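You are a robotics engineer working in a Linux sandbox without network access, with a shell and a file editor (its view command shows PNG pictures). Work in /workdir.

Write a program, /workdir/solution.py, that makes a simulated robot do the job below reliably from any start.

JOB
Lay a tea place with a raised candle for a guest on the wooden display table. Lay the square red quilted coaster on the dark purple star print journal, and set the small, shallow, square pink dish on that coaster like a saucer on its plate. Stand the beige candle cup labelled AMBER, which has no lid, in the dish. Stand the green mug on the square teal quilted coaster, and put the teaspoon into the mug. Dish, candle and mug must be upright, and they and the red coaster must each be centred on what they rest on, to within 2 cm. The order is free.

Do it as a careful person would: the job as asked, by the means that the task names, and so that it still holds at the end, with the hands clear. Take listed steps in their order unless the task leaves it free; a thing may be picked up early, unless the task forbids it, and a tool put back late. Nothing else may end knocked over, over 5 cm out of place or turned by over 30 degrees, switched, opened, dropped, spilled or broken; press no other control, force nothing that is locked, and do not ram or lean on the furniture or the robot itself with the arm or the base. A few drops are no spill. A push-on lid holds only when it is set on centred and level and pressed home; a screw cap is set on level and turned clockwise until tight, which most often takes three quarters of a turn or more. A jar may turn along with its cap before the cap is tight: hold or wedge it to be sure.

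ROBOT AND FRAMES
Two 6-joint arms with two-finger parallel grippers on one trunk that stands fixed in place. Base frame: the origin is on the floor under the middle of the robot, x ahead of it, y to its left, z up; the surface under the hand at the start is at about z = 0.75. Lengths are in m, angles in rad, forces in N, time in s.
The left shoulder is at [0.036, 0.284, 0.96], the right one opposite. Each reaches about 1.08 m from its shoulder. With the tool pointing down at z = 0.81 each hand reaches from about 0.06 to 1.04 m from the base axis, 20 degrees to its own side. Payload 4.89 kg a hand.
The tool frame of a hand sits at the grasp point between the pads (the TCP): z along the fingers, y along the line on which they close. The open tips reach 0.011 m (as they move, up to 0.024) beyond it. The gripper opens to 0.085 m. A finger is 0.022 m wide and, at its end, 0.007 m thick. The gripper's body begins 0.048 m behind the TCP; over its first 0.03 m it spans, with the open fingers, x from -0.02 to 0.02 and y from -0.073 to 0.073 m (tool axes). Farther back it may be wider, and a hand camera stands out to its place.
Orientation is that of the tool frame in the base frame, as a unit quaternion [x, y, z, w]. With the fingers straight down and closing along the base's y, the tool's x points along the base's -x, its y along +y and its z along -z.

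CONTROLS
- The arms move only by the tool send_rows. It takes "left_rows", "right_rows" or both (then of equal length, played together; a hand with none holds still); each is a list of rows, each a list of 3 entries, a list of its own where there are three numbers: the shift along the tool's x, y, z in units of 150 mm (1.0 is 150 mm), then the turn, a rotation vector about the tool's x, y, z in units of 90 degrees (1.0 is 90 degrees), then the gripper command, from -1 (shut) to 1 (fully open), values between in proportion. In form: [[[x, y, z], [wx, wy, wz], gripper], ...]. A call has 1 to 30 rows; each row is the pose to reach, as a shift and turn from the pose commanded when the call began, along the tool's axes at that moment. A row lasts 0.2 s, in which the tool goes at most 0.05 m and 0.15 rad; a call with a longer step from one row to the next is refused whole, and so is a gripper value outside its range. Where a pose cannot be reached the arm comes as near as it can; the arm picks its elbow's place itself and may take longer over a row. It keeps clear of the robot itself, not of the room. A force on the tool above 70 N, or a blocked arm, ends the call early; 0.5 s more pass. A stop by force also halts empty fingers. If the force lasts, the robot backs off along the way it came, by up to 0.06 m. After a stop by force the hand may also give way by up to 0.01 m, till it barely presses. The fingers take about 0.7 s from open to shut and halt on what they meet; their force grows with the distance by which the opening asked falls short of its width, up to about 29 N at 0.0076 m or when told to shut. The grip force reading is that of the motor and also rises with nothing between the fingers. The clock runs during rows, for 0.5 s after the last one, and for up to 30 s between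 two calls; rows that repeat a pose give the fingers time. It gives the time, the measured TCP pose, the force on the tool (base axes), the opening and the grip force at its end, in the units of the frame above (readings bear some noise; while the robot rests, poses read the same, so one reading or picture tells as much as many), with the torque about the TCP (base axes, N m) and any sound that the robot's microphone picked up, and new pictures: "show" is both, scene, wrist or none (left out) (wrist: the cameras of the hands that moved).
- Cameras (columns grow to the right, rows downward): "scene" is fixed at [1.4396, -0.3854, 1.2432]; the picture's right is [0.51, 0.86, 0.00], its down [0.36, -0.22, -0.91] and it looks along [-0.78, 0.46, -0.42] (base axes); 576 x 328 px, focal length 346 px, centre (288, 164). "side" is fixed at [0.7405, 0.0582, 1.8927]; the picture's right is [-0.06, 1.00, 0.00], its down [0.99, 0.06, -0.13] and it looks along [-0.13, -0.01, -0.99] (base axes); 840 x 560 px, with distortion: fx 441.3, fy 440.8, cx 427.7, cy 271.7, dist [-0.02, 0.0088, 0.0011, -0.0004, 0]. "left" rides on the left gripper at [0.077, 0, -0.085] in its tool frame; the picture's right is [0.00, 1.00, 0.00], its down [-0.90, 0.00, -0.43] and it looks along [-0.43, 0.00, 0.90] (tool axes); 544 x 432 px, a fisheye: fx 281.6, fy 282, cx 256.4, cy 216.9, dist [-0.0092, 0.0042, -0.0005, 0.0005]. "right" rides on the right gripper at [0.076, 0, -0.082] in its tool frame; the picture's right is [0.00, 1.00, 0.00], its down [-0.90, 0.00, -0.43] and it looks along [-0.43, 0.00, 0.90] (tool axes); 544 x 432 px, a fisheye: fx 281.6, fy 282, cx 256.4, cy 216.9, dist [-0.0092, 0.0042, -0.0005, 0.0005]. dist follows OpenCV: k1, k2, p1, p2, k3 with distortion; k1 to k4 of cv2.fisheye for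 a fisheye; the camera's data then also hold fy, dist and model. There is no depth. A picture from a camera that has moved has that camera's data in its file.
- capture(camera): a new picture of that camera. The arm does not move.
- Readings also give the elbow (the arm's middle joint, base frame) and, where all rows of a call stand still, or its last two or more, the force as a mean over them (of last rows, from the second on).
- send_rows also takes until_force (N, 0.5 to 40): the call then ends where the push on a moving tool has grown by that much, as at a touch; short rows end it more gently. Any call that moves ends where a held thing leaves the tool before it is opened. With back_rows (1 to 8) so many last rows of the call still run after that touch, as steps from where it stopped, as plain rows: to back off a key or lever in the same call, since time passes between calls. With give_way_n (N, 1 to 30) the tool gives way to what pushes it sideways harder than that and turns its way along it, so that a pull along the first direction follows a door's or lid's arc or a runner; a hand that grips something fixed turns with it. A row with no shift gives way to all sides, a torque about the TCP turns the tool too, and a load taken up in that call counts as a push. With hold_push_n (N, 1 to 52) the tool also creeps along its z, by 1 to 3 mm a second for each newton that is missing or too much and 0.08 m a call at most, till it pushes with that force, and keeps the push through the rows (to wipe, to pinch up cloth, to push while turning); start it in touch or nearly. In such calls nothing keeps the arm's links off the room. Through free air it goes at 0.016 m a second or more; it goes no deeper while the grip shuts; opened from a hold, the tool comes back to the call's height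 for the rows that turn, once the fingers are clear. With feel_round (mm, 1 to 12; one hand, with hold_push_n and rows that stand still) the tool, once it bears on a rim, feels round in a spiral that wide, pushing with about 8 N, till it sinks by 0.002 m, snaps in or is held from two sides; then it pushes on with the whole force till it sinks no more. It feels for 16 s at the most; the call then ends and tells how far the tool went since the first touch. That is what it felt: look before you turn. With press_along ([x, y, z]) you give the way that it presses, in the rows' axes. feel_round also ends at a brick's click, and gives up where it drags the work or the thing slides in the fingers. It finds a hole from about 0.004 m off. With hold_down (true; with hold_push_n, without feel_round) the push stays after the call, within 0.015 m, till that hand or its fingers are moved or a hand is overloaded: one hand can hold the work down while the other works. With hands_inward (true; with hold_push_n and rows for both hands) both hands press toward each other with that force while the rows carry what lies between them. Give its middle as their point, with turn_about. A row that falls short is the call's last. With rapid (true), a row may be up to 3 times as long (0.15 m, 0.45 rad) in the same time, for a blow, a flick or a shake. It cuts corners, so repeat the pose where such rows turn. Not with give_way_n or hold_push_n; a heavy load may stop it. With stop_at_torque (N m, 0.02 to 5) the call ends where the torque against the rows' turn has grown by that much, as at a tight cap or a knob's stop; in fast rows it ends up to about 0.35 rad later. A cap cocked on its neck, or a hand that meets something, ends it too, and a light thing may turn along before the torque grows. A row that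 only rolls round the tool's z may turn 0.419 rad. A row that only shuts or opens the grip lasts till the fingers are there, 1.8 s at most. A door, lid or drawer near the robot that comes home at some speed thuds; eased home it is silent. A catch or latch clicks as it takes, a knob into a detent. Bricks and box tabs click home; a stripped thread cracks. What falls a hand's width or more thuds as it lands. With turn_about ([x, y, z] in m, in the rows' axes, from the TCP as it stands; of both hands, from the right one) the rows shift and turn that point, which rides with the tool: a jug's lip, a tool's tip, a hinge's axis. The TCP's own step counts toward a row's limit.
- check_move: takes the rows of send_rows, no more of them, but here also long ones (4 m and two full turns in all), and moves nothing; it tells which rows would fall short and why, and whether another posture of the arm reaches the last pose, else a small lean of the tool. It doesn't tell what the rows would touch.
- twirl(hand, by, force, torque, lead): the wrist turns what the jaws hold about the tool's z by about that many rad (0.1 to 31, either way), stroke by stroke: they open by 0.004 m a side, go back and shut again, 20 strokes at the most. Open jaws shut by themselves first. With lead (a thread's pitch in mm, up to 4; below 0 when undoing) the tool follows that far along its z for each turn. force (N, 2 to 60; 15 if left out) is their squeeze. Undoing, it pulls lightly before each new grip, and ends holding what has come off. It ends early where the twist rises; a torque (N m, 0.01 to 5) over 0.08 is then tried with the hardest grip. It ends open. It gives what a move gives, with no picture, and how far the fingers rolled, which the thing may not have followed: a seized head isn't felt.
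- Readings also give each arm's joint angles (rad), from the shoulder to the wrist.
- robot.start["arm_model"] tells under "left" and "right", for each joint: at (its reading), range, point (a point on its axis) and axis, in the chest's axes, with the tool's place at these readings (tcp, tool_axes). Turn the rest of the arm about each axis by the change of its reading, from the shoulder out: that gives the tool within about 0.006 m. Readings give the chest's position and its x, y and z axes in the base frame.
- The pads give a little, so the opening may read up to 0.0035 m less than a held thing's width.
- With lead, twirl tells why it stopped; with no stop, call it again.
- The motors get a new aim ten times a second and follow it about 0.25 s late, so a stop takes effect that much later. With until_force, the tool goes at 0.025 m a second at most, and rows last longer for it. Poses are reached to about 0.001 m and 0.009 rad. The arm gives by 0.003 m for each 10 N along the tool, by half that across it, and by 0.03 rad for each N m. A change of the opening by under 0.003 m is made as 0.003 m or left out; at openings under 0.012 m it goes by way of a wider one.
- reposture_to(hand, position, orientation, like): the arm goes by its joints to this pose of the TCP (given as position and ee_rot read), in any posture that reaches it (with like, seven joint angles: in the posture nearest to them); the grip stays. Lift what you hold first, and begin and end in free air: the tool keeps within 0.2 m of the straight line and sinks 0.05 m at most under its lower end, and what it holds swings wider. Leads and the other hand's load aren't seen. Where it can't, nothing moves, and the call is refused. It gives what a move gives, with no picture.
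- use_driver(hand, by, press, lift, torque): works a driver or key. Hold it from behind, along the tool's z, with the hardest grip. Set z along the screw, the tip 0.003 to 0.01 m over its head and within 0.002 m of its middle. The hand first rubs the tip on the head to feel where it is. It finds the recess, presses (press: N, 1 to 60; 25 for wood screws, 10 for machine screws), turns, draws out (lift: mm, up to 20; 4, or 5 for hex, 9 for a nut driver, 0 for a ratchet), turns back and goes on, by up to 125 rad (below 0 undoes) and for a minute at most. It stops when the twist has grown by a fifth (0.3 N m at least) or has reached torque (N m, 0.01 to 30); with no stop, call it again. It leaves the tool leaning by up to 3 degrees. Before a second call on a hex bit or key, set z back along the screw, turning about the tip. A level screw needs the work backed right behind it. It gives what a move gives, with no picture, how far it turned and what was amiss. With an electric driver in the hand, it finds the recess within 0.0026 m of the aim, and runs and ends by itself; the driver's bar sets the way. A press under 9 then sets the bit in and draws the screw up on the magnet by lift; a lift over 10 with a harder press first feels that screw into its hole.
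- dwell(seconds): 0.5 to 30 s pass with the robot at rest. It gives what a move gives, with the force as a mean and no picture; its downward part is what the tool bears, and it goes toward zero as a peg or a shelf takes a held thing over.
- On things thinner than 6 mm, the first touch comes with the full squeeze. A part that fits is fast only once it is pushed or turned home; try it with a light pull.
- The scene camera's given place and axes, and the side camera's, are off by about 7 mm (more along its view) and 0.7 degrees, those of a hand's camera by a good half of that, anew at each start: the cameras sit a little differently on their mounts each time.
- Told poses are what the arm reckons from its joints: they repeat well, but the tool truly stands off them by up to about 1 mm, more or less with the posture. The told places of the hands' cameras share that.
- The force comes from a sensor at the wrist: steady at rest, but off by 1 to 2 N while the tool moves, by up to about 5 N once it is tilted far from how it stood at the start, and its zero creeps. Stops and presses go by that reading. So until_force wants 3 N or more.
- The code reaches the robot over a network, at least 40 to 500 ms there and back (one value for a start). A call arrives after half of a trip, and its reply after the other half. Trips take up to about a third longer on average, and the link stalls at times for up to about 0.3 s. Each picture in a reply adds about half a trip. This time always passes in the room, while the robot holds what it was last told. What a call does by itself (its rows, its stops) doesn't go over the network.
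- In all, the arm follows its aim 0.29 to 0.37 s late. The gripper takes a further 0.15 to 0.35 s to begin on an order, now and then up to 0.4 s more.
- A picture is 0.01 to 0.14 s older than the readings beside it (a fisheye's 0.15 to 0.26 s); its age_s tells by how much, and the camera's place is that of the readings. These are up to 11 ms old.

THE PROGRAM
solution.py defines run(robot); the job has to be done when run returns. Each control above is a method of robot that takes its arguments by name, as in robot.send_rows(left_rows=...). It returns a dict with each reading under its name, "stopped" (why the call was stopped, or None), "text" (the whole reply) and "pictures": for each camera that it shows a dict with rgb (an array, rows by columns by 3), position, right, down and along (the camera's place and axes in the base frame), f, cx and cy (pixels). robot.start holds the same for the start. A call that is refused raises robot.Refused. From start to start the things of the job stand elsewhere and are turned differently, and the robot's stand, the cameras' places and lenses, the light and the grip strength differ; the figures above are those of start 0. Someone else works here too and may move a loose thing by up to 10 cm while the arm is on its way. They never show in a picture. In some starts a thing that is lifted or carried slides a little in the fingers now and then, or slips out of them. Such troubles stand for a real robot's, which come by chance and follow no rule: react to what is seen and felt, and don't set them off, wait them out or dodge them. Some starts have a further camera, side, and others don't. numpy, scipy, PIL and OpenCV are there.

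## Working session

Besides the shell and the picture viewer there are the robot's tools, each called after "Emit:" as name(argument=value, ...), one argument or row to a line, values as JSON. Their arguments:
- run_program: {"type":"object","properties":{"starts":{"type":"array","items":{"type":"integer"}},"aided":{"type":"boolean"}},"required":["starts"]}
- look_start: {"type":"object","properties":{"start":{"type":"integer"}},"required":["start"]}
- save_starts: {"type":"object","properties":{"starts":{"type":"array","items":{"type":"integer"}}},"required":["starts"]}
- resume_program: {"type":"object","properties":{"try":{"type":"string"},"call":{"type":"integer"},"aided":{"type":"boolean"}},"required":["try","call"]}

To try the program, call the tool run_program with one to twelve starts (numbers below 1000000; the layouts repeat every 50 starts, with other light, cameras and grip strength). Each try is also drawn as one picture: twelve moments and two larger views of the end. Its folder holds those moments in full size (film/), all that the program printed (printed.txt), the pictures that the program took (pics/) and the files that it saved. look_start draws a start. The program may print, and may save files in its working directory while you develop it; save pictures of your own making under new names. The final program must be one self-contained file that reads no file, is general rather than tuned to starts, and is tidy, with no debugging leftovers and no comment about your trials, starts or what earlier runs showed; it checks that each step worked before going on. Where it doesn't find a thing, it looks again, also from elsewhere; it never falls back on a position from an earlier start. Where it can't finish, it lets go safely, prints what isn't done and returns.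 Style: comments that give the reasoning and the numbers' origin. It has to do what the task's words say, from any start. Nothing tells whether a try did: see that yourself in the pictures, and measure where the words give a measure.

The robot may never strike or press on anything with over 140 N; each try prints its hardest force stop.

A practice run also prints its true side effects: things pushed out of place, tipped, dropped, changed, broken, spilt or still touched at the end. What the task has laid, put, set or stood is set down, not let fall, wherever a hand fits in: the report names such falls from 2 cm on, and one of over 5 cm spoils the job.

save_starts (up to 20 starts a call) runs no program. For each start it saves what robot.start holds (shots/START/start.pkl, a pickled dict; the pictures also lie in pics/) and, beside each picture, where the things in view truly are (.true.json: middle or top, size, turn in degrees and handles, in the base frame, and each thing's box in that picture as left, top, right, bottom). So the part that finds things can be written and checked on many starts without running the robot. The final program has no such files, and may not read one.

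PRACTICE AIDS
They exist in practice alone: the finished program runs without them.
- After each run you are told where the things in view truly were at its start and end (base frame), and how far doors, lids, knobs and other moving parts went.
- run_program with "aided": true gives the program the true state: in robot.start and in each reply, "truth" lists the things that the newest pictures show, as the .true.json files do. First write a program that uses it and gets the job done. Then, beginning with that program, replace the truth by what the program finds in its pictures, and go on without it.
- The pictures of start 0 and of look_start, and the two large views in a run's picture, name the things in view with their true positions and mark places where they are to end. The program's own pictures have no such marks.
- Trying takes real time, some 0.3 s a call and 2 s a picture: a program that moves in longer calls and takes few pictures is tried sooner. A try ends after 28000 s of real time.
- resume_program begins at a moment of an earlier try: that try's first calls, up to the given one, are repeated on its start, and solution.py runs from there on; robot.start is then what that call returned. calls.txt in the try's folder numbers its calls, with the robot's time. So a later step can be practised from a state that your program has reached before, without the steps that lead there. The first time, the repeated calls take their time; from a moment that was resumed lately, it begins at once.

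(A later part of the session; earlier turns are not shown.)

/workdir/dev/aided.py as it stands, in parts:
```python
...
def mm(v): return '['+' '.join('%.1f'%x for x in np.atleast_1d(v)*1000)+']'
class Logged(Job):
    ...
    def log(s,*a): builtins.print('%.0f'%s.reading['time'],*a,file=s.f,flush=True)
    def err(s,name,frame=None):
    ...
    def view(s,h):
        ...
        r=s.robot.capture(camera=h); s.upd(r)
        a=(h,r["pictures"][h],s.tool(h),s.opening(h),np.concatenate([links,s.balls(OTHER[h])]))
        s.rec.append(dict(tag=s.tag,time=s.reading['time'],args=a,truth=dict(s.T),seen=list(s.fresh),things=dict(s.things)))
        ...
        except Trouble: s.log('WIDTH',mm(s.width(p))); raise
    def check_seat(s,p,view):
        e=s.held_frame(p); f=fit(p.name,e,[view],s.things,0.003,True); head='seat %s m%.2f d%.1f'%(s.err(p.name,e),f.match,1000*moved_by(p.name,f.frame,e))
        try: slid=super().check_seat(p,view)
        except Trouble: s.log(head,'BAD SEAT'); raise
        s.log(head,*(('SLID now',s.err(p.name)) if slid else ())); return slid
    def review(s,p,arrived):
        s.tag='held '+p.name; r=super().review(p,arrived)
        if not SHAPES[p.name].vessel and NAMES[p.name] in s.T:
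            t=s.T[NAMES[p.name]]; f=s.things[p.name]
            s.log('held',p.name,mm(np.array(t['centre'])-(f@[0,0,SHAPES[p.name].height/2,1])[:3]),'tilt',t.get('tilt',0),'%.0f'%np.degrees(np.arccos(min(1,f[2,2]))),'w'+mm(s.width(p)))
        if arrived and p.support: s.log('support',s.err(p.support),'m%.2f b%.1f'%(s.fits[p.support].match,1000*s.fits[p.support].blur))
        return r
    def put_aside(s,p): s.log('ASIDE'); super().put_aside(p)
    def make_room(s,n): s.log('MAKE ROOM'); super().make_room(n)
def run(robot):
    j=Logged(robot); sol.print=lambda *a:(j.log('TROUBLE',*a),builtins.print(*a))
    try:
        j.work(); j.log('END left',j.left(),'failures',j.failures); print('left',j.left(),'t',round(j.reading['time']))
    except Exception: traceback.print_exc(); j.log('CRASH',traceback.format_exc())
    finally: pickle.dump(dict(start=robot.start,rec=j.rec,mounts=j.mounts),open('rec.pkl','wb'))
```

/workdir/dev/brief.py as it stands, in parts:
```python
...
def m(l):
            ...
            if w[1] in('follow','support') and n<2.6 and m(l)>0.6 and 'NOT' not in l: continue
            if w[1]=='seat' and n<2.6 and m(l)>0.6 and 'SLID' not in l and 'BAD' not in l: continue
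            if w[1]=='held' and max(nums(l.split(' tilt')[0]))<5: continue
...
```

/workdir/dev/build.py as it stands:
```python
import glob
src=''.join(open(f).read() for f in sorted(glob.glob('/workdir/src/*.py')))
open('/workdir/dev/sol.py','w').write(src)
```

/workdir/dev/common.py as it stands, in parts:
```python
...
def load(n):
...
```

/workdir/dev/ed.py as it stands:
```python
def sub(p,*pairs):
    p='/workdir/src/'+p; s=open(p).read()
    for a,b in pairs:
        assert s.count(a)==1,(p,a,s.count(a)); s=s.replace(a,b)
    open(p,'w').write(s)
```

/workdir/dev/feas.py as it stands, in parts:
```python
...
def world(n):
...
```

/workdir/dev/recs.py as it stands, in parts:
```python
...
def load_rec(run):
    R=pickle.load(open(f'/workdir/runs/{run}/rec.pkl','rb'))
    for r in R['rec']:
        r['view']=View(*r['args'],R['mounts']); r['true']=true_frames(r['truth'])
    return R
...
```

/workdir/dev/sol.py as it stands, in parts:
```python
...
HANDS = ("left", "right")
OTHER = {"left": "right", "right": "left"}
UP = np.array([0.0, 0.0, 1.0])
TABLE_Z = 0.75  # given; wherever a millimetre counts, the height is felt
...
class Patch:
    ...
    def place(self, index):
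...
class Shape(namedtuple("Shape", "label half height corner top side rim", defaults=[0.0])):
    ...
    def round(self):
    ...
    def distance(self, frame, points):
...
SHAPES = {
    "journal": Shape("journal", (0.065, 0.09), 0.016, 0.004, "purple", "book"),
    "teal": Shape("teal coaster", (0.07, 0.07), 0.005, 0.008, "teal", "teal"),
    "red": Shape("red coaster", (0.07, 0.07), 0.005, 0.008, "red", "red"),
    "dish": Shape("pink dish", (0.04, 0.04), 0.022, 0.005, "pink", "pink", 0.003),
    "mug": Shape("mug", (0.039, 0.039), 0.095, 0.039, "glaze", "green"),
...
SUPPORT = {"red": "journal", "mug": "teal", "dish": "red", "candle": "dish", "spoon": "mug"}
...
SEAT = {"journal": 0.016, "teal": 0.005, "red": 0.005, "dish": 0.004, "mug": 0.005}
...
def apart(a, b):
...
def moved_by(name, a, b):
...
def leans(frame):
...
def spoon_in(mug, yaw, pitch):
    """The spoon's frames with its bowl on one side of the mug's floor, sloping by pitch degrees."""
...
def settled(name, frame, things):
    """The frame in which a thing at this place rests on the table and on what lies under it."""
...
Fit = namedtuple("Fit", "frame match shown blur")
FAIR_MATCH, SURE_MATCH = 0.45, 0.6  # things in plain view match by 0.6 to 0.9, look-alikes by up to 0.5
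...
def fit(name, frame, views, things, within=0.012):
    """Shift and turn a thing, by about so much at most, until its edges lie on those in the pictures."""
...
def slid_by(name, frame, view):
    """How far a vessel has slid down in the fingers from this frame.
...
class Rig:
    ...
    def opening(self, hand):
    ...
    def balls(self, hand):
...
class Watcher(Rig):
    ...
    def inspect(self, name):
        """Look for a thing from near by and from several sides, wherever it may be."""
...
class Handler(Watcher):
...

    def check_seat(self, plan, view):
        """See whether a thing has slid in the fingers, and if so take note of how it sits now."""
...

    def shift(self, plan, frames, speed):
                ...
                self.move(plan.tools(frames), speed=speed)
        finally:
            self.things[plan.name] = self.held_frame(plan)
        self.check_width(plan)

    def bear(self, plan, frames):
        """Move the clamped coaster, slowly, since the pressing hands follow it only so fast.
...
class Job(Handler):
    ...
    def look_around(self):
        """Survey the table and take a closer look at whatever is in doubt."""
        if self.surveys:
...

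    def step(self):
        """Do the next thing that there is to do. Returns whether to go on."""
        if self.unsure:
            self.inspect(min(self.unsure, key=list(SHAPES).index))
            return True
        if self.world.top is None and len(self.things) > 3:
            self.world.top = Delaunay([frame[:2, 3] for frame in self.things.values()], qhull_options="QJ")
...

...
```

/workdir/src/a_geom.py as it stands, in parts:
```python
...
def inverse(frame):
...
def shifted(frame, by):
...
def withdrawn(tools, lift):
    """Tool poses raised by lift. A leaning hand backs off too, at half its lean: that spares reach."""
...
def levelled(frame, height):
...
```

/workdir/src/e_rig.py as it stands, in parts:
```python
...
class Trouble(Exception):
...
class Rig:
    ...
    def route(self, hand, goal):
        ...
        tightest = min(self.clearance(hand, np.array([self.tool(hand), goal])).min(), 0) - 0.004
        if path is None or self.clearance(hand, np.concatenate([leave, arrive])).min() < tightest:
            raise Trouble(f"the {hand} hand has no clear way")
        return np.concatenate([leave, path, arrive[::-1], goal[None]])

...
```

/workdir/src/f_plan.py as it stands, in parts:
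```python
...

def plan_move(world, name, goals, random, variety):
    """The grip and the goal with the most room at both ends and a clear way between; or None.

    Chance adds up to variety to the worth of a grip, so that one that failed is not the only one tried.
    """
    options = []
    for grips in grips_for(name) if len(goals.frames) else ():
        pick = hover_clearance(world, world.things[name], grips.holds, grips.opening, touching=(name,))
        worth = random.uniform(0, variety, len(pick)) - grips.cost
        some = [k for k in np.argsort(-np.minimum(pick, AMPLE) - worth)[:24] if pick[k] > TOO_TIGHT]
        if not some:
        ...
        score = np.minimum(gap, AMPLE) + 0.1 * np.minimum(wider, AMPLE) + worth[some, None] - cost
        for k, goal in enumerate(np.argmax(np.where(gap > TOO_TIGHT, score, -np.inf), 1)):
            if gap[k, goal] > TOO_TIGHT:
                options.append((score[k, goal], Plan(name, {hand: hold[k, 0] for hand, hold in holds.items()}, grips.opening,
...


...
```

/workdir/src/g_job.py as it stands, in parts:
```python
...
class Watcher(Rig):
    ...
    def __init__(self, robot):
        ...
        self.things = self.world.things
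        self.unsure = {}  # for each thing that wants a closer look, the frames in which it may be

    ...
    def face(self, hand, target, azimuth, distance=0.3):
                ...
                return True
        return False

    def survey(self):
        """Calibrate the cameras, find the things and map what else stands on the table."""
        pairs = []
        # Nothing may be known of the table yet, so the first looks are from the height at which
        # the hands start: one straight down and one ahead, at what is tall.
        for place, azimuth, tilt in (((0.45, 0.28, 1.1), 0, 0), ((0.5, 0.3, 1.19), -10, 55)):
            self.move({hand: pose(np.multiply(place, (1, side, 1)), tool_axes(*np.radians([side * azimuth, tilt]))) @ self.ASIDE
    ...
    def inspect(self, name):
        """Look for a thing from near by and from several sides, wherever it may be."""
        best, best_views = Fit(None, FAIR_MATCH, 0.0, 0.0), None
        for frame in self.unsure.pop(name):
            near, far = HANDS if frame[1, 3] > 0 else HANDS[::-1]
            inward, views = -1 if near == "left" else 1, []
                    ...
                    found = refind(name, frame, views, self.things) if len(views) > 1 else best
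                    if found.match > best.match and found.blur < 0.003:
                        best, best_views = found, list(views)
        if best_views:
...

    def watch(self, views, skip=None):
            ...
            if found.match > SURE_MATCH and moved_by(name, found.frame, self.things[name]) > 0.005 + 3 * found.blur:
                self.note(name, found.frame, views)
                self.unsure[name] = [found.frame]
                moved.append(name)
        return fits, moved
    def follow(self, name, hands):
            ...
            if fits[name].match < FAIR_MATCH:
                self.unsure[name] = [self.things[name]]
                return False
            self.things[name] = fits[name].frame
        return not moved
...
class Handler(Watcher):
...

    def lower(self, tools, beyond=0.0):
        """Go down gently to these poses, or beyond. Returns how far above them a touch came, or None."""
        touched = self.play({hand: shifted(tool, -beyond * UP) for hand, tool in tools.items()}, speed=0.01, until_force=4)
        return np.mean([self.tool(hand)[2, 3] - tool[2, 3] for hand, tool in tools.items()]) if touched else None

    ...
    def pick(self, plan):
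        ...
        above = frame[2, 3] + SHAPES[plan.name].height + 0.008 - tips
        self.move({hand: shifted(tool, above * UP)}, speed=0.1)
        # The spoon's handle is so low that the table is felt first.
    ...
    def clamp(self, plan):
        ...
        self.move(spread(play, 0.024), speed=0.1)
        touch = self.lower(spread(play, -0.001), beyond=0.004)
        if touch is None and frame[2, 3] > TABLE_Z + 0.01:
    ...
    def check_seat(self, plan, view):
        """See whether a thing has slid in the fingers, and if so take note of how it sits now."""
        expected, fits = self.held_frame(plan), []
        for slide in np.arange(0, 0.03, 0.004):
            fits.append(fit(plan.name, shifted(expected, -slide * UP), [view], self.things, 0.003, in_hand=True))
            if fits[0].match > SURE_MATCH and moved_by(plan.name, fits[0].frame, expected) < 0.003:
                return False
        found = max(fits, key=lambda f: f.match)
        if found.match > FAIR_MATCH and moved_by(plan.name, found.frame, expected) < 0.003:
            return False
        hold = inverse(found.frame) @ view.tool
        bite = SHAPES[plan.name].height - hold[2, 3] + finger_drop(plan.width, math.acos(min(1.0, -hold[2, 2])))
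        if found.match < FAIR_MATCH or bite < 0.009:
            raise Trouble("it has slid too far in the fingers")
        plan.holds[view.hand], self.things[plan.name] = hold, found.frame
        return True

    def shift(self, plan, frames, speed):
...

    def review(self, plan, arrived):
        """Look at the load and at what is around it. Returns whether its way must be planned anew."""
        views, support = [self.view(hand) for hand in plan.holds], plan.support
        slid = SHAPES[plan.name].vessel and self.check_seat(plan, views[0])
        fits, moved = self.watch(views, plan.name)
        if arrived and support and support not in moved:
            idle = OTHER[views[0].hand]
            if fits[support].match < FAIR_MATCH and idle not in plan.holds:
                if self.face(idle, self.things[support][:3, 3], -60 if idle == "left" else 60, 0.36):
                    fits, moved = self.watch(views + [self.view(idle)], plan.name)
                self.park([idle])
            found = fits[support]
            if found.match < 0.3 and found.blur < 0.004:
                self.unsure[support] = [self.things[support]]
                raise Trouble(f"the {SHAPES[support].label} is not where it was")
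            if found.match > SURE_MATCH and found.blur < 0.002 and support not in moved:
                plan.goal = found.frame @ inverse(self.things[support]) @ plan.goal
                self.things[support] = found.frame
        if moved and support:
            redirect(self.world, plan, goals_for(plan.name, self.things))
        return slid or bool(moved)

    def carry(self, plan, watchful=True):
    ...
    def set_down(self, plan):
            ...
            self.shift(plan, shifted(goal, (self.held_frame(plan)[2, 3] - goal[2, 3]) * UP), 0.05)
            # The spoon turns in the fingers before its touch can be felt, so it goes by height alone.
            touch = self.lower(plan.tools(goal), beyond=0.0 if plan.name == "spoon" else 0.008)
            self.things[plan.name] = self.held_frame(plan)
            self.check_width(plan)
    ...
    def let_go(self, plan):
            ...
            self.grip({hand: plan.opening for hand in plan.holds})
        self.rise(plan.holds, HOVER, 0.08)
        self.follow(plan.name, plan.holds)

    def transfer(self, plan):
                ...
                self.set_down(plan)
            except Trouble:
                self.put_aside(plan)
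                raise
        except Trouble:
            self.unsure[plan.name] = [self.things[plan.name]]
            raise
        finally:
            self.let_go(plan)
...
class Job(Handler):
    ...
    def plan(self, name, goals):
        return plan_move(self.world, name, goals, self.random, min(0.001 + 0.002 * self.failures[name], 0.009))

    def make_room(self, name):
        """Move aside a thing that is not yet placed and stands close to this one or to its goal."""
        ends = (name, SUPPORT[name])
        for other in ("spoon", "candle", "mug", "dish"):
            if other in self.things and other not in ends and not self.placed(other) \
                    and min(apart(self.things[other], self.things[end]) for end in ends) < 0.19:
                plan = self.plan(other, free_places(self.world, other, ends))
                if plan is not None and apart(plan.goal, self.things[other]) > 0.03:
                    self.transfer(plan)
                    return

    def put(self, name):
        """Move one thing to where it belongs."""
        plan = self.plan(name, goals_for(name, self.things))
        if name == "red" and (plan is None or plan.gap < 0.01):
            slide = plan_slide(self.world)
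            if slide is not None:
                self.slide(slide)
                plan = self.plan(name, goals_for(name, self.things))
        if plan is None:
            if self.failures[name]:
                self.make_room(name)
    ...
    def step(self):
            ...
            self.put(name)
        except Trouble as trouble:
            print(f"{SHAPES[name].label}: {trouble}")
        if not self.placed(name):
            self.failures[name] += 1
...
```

View /workdir/runs/014_start3/film.png

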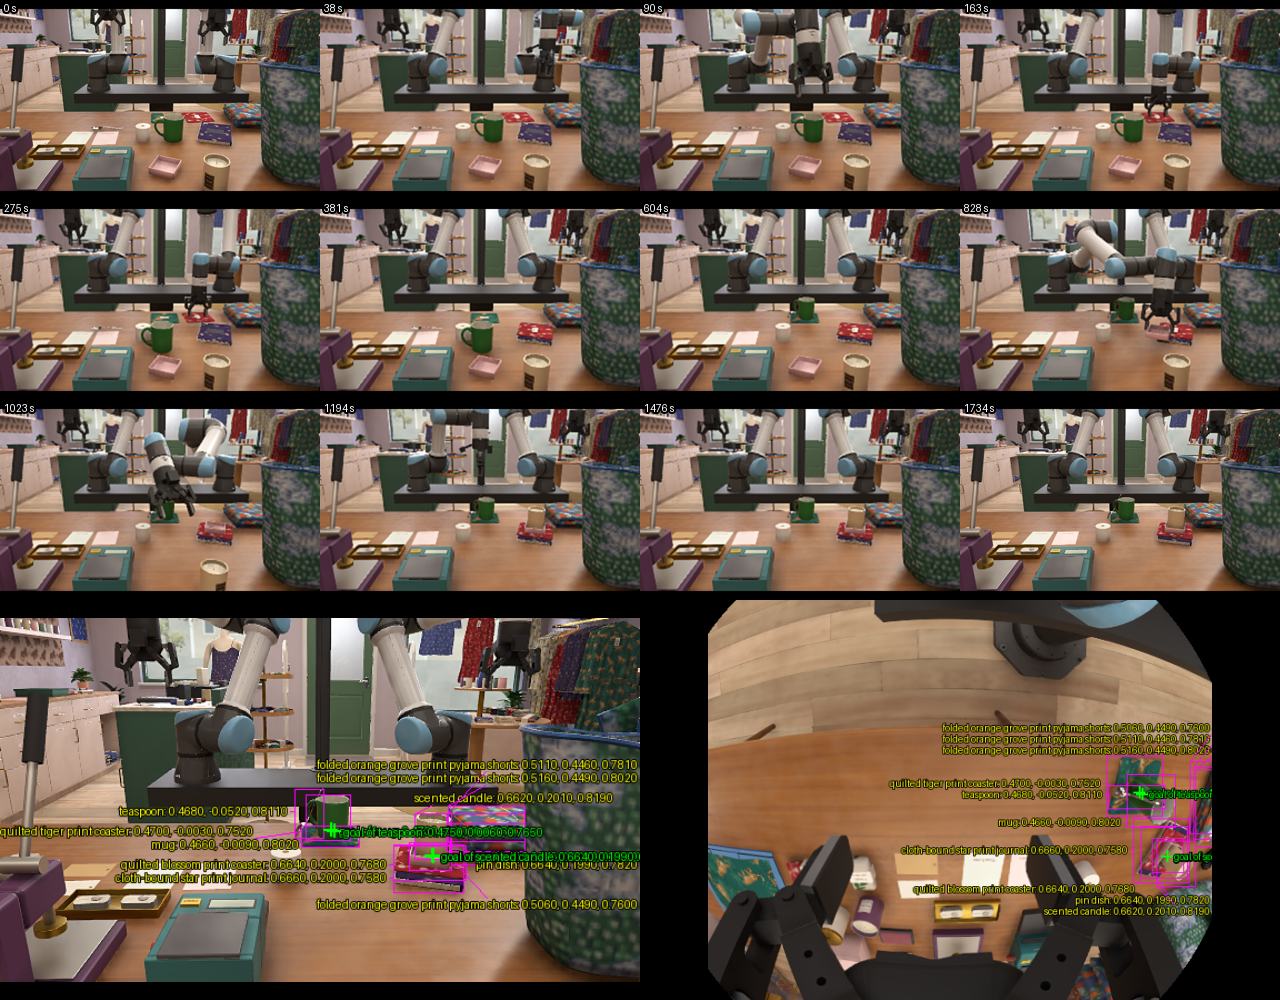

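```bash
cd /workdir/dev; cp ../src/g_job.py g_job_old.txt; cat > /tmp/e1.py <<'EOF'
from ed import sub
sub('g_job.py',
("# for each thing that wants a closer look, the frames in which it may be","# for each thing that wants a closer look, the frames in which it may be instead"),
('''        best, best_views = Fit(None, FAIR_MATCH, 0.0, 0.0), None
        for frame in self.unsure.pop(name):
''','''        places = [self.things[name]] * (name in self.things) + self.unsure.pop(name) if name in self.things else self.unsure.pop(name)
        if name == "spoon" and "mug" in self.things:  # it may be in the mug, or have fallen beside it
            places += [spoon_in(self.things["mug"], 0.0, 62), levelled(self.things["mug"], TABLE_Z)]
        best, best_views = Fit(None, 0.0, 0.0, 0.0), None
        for frame in places:
'''),
('''                    if found.match > best.match and found.blur < 0.003:
''','''                    # Much of a thing may be covered by now, so a weak match confirms its known place.
                    known = name in SEAT and name in self.things and apart(found.frame, self.things[name]) < 0.005
                    if found.match > max(best.match, 0.3 if known else FAIR_MATCH) and found.blur < 0.003:
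'''),
('''        places = [self.things[name]] * (name in self.things) + self.unsure.pop(name) if name in self.things else self.unsure.pop(name)
''','''        places = ([self.things[name]] if name in self.things else []) + self.unsure.pop(name)
'''),
('''                self.note(name, found.frame, views)
                self.unsure[name] = [found.frame]
''','''                self.unsure[name] = [self.things[name]]
                self.note(name, found.frame, views)
'''),
('''                self.unsure[name] = [self.things[name]]
                return False
''','''                self.unsure[name] = []
                return False
'''),
('''    def lower(self, tools, beyond=0.0):
        """Go down gently to these poses, or beyond. Returns how far above them a touch came, or None."""
        touched = self.play({hand: shifted(tool, -beyond * UP) for hand, tool in tools.items()}, speed=0.01, until_force=4)
''','''    def lower(self, tools, beyond=0.0, speed=0.01):
        """Go down gently to these poses, or beyond. Returns how far above them a touch came, or None."""
        touched = self.play({hand: shifted(tool, -beyond * UP) for hand, tool in tools.items()}, speed=speed, until_force=4)
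'''),
("self.move({hand: shifted(tool, above * UP)}, speed=0.1)","self.move({hand: withdrawn(tool, above)}, speed=0.1)"),
("touch = self.lower(spread(play, -0.001), beyond=0.004)","touch = self.lower(spread(play, -0.001), beyond=0.006)"),
('''        """See whether a thing has slid in the fingers, and if so take note of how it sits now."""
        expected, fits = self.held_frame(plan), []
        for slide in np.arange(0, 0.03, 0.004):
            fits.append(fit(plan.name, shifted(expected, -slide * UP), [view], self.things, 0.003, in_hand=True))
            if fits[0].match > SURE_MATCH and moved_by(plan.name, fits[0].frame, expected) < 0.003:
                return False
        found = max(fits, key=lambda f: f.match)
        if found.match > FAIR_MATCH and moved_by(plan.name, found.frame, expected) < 0.003:
            return False
        hold = inverse(found.frame) @ view.tool
        bite = SHAPES[plan.name].height - hold[2, 3] + finger_drop(plan.width, math.acos(min(1.0, -hold[2, 2])))
        if found.match < FAIR_MATCH or bite < 0.009:
            raise Trouble("it has slid too far in the fingers")
        plan.holds[view.hand], self.things[plan.name] = hold, found.frame
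        return True
''','''        """See whether a vessel has slid in the fingers, and if so take note of how it sits now."""
        slide = slid_by(plan.name, self.held_frame(plan), view)
        if slide < 0.003:
            return False
        self.things[plan.name] = shifted(self.held_frame(plan), -slide * UP)
        hold = plan.holds[view.hand] = inverse(self.things[plan.name]) @ view.tool
        bite = SHAPES[plan.name].height - hold[2, 3] + finger_drop(plan.width, math.acos(min(1.0, -hold[2, 2])))
        if bite < 0.009:  # one more such slide and it would be out
            raise Trouble("it has slid too far in the fingers")
        return True
'''),
('''    def review(self, plan, arrived):
        """Look at the load and at what is around it. Returns whether its way must be planned anew."""
        views, support = [self.view(hand) for hand in plan.holds], plan.support
        slid = SHAPES[plan.name].vessel and self.check_seat(plan, views[0])
        fits, moved = self.watch(views, plan.name)
        if arrived and support and support not in moved:
            idle = OTHER[views[0].hand]
            if fits[support].match < FAIR_MATCH and idle not in plan.holds:
                if self.face(idle, self.things[support][:3, 3], -60 if idle == "left" else 60, 0.36):
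                    fits, moved = self.watch(views + [self.view(idle)], plan.name)
                self.park([idle])
            found = fits[support]
            if found.match < 0.3 and found.blur < 0.004:
                self.unsure[support] = [self.things[support]]
                raise Trouble(f"the {SHAPES[support].label} is not where it was")
            if found.match > SURE_MATCH and found.blur < 0.002 and support not in moved:
                plan.goal = found.frame @ inverse(self.things[support]) @ plan.goal
                self.things[support] = found.frame
        if moved and support:
            redirect(self.world, plan, goals_for(plan.name, self.things))
        return slid or bool(moved)
''','''    def check_support(self, plan, views):
        """Make sure of what the load is to rest on. Returns the names of the things that have moved.

        The load hides much of it, so an idle hand looks too: from afar, and in doubt from near by.
        """
        support, idle = plan.support, [hand for hand in HANDS if hand not in plan.holds]
        fits, moved = self.watch(views + [self.view(hand) for hand in idle], plan.name)
        for hand in idle:
            if support not in moved and (fits[support].match < FAIR_MATCH or fits[support].blur > 0.003):
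                if self.face(hand, self.things[support][:3, 3], -60 if hand == "left" else 60, 0.36):
                    fits, more = self.watch(views + [self.view(hand)], plan.name)
                    moved += more
                self.park([hand])
        found = fits[support]
        if found.match < 0.3 and found.blur < 0.004:
            self.unsure[support] = []
            raise Trouble(f"the {SHAPES[support].label} is not where it was")
        if found.match > SURE_MATCH and found.blur < 0.002 and support not in moved:
            plan.goal = found.frame @ inverse(self.things[support]) @ plan.goal
            self.things[support] = found.frame
        return moved

    def review(self, plan, arrived):
        """Look at the load and at what is around it. Returns whether its way must be planned anew."""
        views = [self.view(hand) for hand in plan.holds]
        slid = SHAPES[plan.name].vessel and self.check_seat(plan, views[0])
        moved = self.check_support(plan, views) if arrived and plan.support else self.watch(views, plan.name)[1]
        if moved and plan.support:
            redirect(self.world, plan, goals_for(plan.name, self.things))
        return slid or bool(moved)
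'''),
('''            # The spoon turns in the fingers before its touch can be felt, so it goes by height alone.
            touch = self.lower(plan.tools(goal), beyond=0.0 if plan.name == "spoon" else 0.008)
''','''            if plan.name == "spoon":  # it turns in the fingers before its touch is felt, so it goes by height
                touch = self.lower(plan.tools(goal), speed=0.025)
            else:
                touch = self.lower(plan.tools(goal), beyond=0.008)
'''),
('''        self.rise(plan.holds, HOVER, 0.08)
        self.follow(plan.name, plan.holds)
''','''        self.move({hand: withdrawn(self.tool(hand), HOVER) for hand in plan.holds}, speed=0.08)
        self.follow(plan.name, plan.holds)
'''),
('''            except Trouble:
                self.put_aside(plan)
                raise
        except Trouble:
            self.unsure[plan.name] = [self.things[plan.name]]
            raise
''','''            except Exception:
                self.put_aside(plan)
                raise
        except Exception:
            self.things[plan.name] = settled(plan.name, self.things[plan.name], self.things)
            self.unsure[plan.name] = []
            raise
'''),
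('''        return plan_move(self.world, name, goals, self.random, min(0.001 + 0.002 * self.failures[name], 0.009))

    def make_room(self, name):
        """Move aside a thing that is not yet placed and stands close to this one or to its goal."""
        ends = (name, SUPPORT[name])
        for other in ("spoon", "candle", "mug", "dish"):
            if other in self.things and other not in ends and not self.placed(other) \\
                    and min(apart(self.things[other], self.things[end]) for end in ends) < 0.19:
                plan = self.plan(other, free_places(self.world, other, ends))
                if plan is not None and apart(plan.goal, self.things[other]) > 0.03:
                    self.transfer(plan)
                    return

    def put(self, name):
        """Move one thing to where it belongs."""
        plan = self.plan(name, goals_for(name, self.things))
        if name == "red" and (plan is None or plan.gap < 0.01):
            slide = plan_slide(self.world)
            if slide is not None:
                self.slide(slide)
                plan = self.plan(name, goals_for(name, self.things))
        if plan is None:
''','''        return plan_move(self.world, name, goals, self.random, 0.002 * min(self.failures[name], 4))

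    def put_away(self, name, shun):
        """Move a thing to a bare spot away from the things named in shun. Returns whether it could."""
        plan = self.plan(name, free_places(self.world, name, [other for other in shun if other in self.things]))
        if plan is None or apart(plan.goal, self.things[name]) < 0.03:
            return False
        self.transfer(plan)
        return True

    def make_room(self, name):
        """Move aside a thing that is not yet placed and stands close to this one or to its goal."""
        ends = (name, SUPPORT[name])
        # A spoon that has dropped beside the mug is only reached once the mug is gone.
        if name == "spoon" and apart(self.things["spoon"], self.things["mug"]) < 0.13 and self.put_away("mug", ("spoon", "teal")):
            return
        for other in ("spoon", "candle", "mug", "dish"):
            if other in self.things and other not in ends and not self.placed(other) \\
                    and min(apart(self.things[other], self.things[end]) for end in ends) < 0.19 and self.put_away(other, ends):
                return

    def put(self, name):
        """Move one thing to where it belongs."""
        if name == "mug" and "spoon" in self.things and not leans(self.things["spoon"]) \\
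                and SHAPES["spoon"].distance(self.things["spoon"], self.things["teal"][:3, 3]) < 0.085:
            self.put_away("spoon", ("teal", "mug"))  # else the mug would stand on it or over it
        plan = self.plan(name, goals_for(name, self.things))
        for _ in range(3 if name == "red" else 0):  # the clamp wants 10 mm of play beside the coaster
            slide = plan_slide(self.world) if plan is None or plan.gap < 0.01 else None
            if slide is None:
                break
            self.slide(slide)
            plan = self.plan(name, goals_for(name, self.things))
        if plan is None:
'''),
('''            self.unsure[name] = [self.things[name]]

    def look_around''','''            self.unsure[name] = []

    def look_around'''),
('''                return False
            self.look_around()
            return True
''','''                return False
            # A spoon that is nowhere to be seen has most likely dropped against the mug.
            if "spoon" in due and self.failures["spoon"] and "spoon" not in self.things and self.put_away("mug", ("teal",)):
                self.unsure["spoon"] = [self.things["teal"]]
            else:
                self.look_around()
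            return True
'''),
('''            except Trouble as trouble:
                print(trouble)
''','''            except Exception as trouble:  # whatever went wrong, the hands are empty and can look again
                print(trouble)
'''),
)
sub('f_plan.py',
('def plan_move(world, name, goals, random, variety):','def plan_move(world, name, goals, random, daring):'),
('''    Chance adds up to variety to the worth of a grip, so that one that failed is not the only one tried.
    """
    options = []
''','''    After failures, daring lets chance add to the worth of a grip, so that others are tried too; and
    it allows tighter gaps, since the map has no hollows under things that are wider at the top.
    """
    options, least = [], TOO_TIGHT - daring / 2
'''),
("random.uniform(0, variety, len(pick))","random.uniform(0, 0.001 + daring, len(pick))"),
("if pick[k] > TOO_TIGHT]","if pick[k] > least]"),
("np.where(gap > TOO_TIGHT, score, -np.inf)","np.where(gap > least, score, -np.inf)"),
("if gap[k, goal] > TOO_TIGHT:","if gap[k, goal] > least:"),
)
sub('e_rig.py',
('''        if path is None or self.clearance(hand, np.concatenate([leave, arrive])).min() < tightest:
            raise Trouble(f"the {hand} hand has no clear way")
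''','''        if path is None or self.clearance(hand, arrive).min() < tightest:
            raise Trouble(f"the {hand} hand has no clear way")
        if self.clearance(hand, leave).min() < tightest:  # it got in there, so it feels its way out
            self.move({hand: leave}, speed=0.025, until_force=8)
            leave = leave[:0]
'''))
EOF
python3 /tmp/e1.py 2>&1 || PYTHONPATH=. python3 /tmp/e1.py; python3 build.py; python3 -c "import sol"; cat common.py | head -70
```

```text
Traceback (most recent call last):
  File "/tmp/e1.py", line 1, in <module>
    from ed import sub
ModuleNotFoundError: No module named 'ed'
import pickle, json, glob, os, numpy as np, cv2
def load(n):
    return pickle.load(open(f'/workdir/shots/{n}/start.pkl','rb'))
def truth(n):
    out={}
    for f in sorted(glob.glob(f'/workdir/shots/{n}/pics/*.true.json')):
        for t in json.load(open(f))['things']:
            out.setdefault(t['name'],t)
    return out
def montage(ims, cols, path):
    h=max(i.shape[0] for i in ims); w=max(i.shape[1] for i in ims)
    rows=(len(ims)+cols-1)//cols
    M=np.zeros((rows*h,cols*w,3),np.uint8)
    for k,i in enumerate(ims):
        if i.ndim==2: i=np.dstack([i]*3)
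        r,c=divmod(k,cols); M[r*h:r*h+i.shape[0],c*w:c*w+i.shape[1]]=i
    cv2.imwrite(path,M[:,:,::-1])
def label(im,t,org=(5,20),s=0.7):
    im=np.ascontiguousarray(im).copy()
    cv2.putText(im,str(t),org,0,s,(0,0,0),4); cv2.putText(im,str(t),org,0,s,(255,255,0),1)
    return im
def pic(run,k):
    d=sorted(glob.glob(f'/workdir/runs/{run:03d}_*'))[0]
    f=sorted(glob.glob(f'{d}/pics/{k:03d}_*.png'))[0]
    p={a:(np.array(b) if isinstance(b,list) else b) for a,b in json.load(open(f[:-4]+'.json')).items()}
    p['rgb']=cv2.imread(f)[:,:,::-1].copy(); return p
def proj(p,X):
    d=(X-p['position'])@np.array([p['right'],p['down'],p['along']]).T
    r=np.hypot(d[...,0],d[...,1]); th=np.arctan2(r,d[...,2]); k=p['dist']; t2=th*th
    s=th*(1+t2*(k[0]+t2*(k[1]+t2*(k[2]+t2*k[3]))))/np.maximum(r,1e-9)
    return np.stack([p['f']*s*d[...,0]+p['cx'],p['fy']*s*d[...,1]+p['cy']],-1)
def plane(p,o,u,v,ur,vr,res,grid=0.01,gamma=1):
    a=np.arange(ur[0],ur[1],res); b=np.arange(vr[0],vr[1],res)
    X=np.array(o)+a[None,:,None]*np.array(u)+b[:,None,None]*np.array(v)
    q=proj(p,X).astype(np.float32)
    im=cv2.remap(p['rgb'],q[...,0],q[...,1],cv2.INTER_CUBIC)
    im=(255*(im/255.)**gamma).astype(np.uint8)
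    if grid:
      for i in range(int(np.ceil(ur[0]/grid)),int(ur[1]/grid)+1):
        for j in range(int(np.ceil(vr[0]/grid)),int(vr[1]/grid)+1):
            cv2.circle(im,(round((i*grid-ur[0])/res),round((j*grid-vr[0])/res)),2 if (i%5==0 and j%5==0) else 1,(255,0,0) if (i==0 or j==0) else (0,255,255),-1)
    return im
def survey(path):
    import sol
    s,out=pickle.load(open(path,'rb')); mounts={h:np.eye(4) for h in sol.HANDS}
    views=[sol.View(h,p,sol.pose(r[h+'_position'],sol.Rotation.from_quat(r[h+'_ee_rot']).as_matrix()),r[h+'_width'],mounts) for h,r,p in out]
    return s,views,mounts,out
NAMES={'red':'quilted blossom print coaster','journal':'cloth-bound star print journal','dish':'pin dish','candle':'scented candle','mug':'mug','teal':'quilted tiger print coaster','spoon':'teaspoon'}
def start_views(n):
    import sol
    s=load(n); mounts={h:np.eye(4) for h in sol.HANDS}
    return [sol.View(h,s['pictures'][h],sol.pose(s[h+'_position'],sol.Rotation.from_quat(s[h+'_ee_rot']).as_matrix()),s[h+'_width'],mounts) for h in sol.HANDS]
def true_frames(T):
    import sol
    if isinstance(T,list): T={t['name']:t for t in T[::-1]}
    out={}
    for k,nm in NAMES.items():
        if nm not in T: continue
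        t=T[nm]; f=sol.pose((*t['centre'][:2],t['foot_top_z'][0]),sol.yaw_turn(np.radians(t['yaw'])))
        if k=='mug': f=f@sol.pose((-0.0185,0,0))
        out[k]=f
    return out
```

```bash
cd /workdir/dev; cat > /tmp/e2.py <<'EOF'
from ed import sub
sub('g_job.py',
('''            # A spoon that is nowhere to be seen has most likely dropped against the mug.
            if "spoon" in due and self.failures["spoon"] and "spoon" not in self.things and self.put_away("mug", ("teal",)):
                self.unsure["spoon"] = [self.things["teal"]]
            else:
                self.look_around()
''','''            self.look_around()
'''),
('''            self.inspect(min(self.unsure, key=list(SHAPES).index))
            return True
''','''            self.look_closer(min(self.unsure, key=list(SHAPES).index))
            return True
'''),
('''    def step(self):
''','''    def look_closer(self, name):
        """Inspect a thing. A dropped spoon that is not found most likely stands against the mug."""
        dropped = name == "spoon" and name in self.things and not leans(self.things[name])
        self.inspect(name)
        if dropped and name not in self.things and self.placed("mug") and self.put_away("mug", ("teal",)):
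            self.unsure[name] = [self.things["teal"]]

    def step(self):
'''),
('''"""Survey the table and take a closer look at whatever is in doubt."""''','''"""Survey the table; after the first time the hands may be anywhere, so they are parked first."""'''))
EOF
PYTHONPATH=. python3 /tmp/e2.py; python3 build.py
python3 - <<'EOF'
s=open('/workdir/dev/aided.py').read()
a=s.index('    def check_seat'); b=s.index('    def review')
s=s[:a]+'''    def check_seat(s,p,view):
        e=s.held_frame(p); head='seat %s sl%.0f'%(s.err(p.name,e),1000*slid_by(p.name,e,view))
        try: slid=super().check_seat(p,view)
        except Trouble: s.log(head,'BAD SEAT'); raise
        s.log(head,*(('SLID now',s.err(p.name)) if slid else ())); return slid
    def route(s,hand,goal):
        try: return super().route(hand,goal)
        except Trouble:
            s.log('NOWAY',hand,'from',mm(s.tool(hand)[:3,3]),'to',mm(goal[:3,3]),'gaps',mm(s.clearance(hand,np.array([s.tool(hand),goal]))),'other',mm(s.tool(OTHER[hand])[:3,3]),'q',np.round(s.reading[hand+'_joint angles'],2).tolist())
            s.dumps=getattr(s,'dumps',0)+1
            if s.dumps<4: pickle.dump((hand,goal,{k:v for k,v in s.reading.items() if k!='pictures'},dict(s.things),np.float32(s.world.cloud)),open('noway%d.pkl'%s.dumps,'wb'))
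            raise
    def step(s):
        if s.reading['time']>CAP: s.log('CAP'); return False
        try: return super().step()
        except Trouble: raise
        except Exception: s.log('EXC',traceback.format_exc()[-700:]); raise
    def put_away(s,name,shun):
        s.log('PUT AWAY',name); r=super().put_away(name,shun); s.log('put away',r); return r
'''+s[b:]
s=s.replace("PER={","CAP=1100\nPER={")
s=s.replace("""    finally: pickle.dump(dict(start=robot.start,rec=j.rec,mounts=j.mounts),open('rec.pkl','wb'))""",
"""    finally:
        for r in j.rec:
            p=r['args'][1]=dict(r['args'][1]); p['rgb']=cv2.imencode('.png',np.asarray(p['rgb']))[1]
        pickle.dump(dict(start={k:v for k,v in robot.start.items() if k!='pictures'},mounts=j.mounts),open('rec.pkl','wb'))
        for k in range(0,len(j.rec),60): pickle.dump(j.rec[k:k+60],open('rec_%03d.pkl'%k,'wb'))""")
s=s.replace("""a=(h,r["pictures"][h],s.tool(h),s.opening(h),np.concatenate([links,s.balls(OTHER[h])]))""","""a=[h,r["pictures"][h],s.tool(h),s.opening(h),np.concatenate([links,s.balls(OTHER[h])])]""")
open('/workdir/dev/aided.py','w').write(s)
s=open('/workdir/dev/recs.py').read()
s=s.replace("""    for r in R['rec']:
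""","""    if 'rec' not in R:
        R['rec']=[r for f in sorted(glob.glob(f'/workdir/runs/{run}/rec_*.pkl')) for r in pickle.load(open(f,'rb'))]
        for r in R['rec']: r['args'][1]['rgb']=cv2.imdecode(r['args'][1]['rgb'],1)
    for r in R['rec']:
""")
open('/workdir/dev/recs.py','w').write(s)
s=open('/workdir/dev/brief.py').read()
s=s.replace("if w[1]=='seat' and n<2.6 and m(l)>0.6 and","if w[1]=='seat' and n<2.6 and")
open('/workdir/dev/brief.py','w').write(s)
EOF
python3 -c "import aided"; df -h /workdir | tail -1; du -sh /workdir/runs /workdir/shots; python3 -m pyflakes sol.py 2>&1 | head
```

```text
/dev/vda        252G  2.0G   80G   3% /
367M	/workdir/runs
198M	/workdir/shots
python3.13: No module named pyflakes
```

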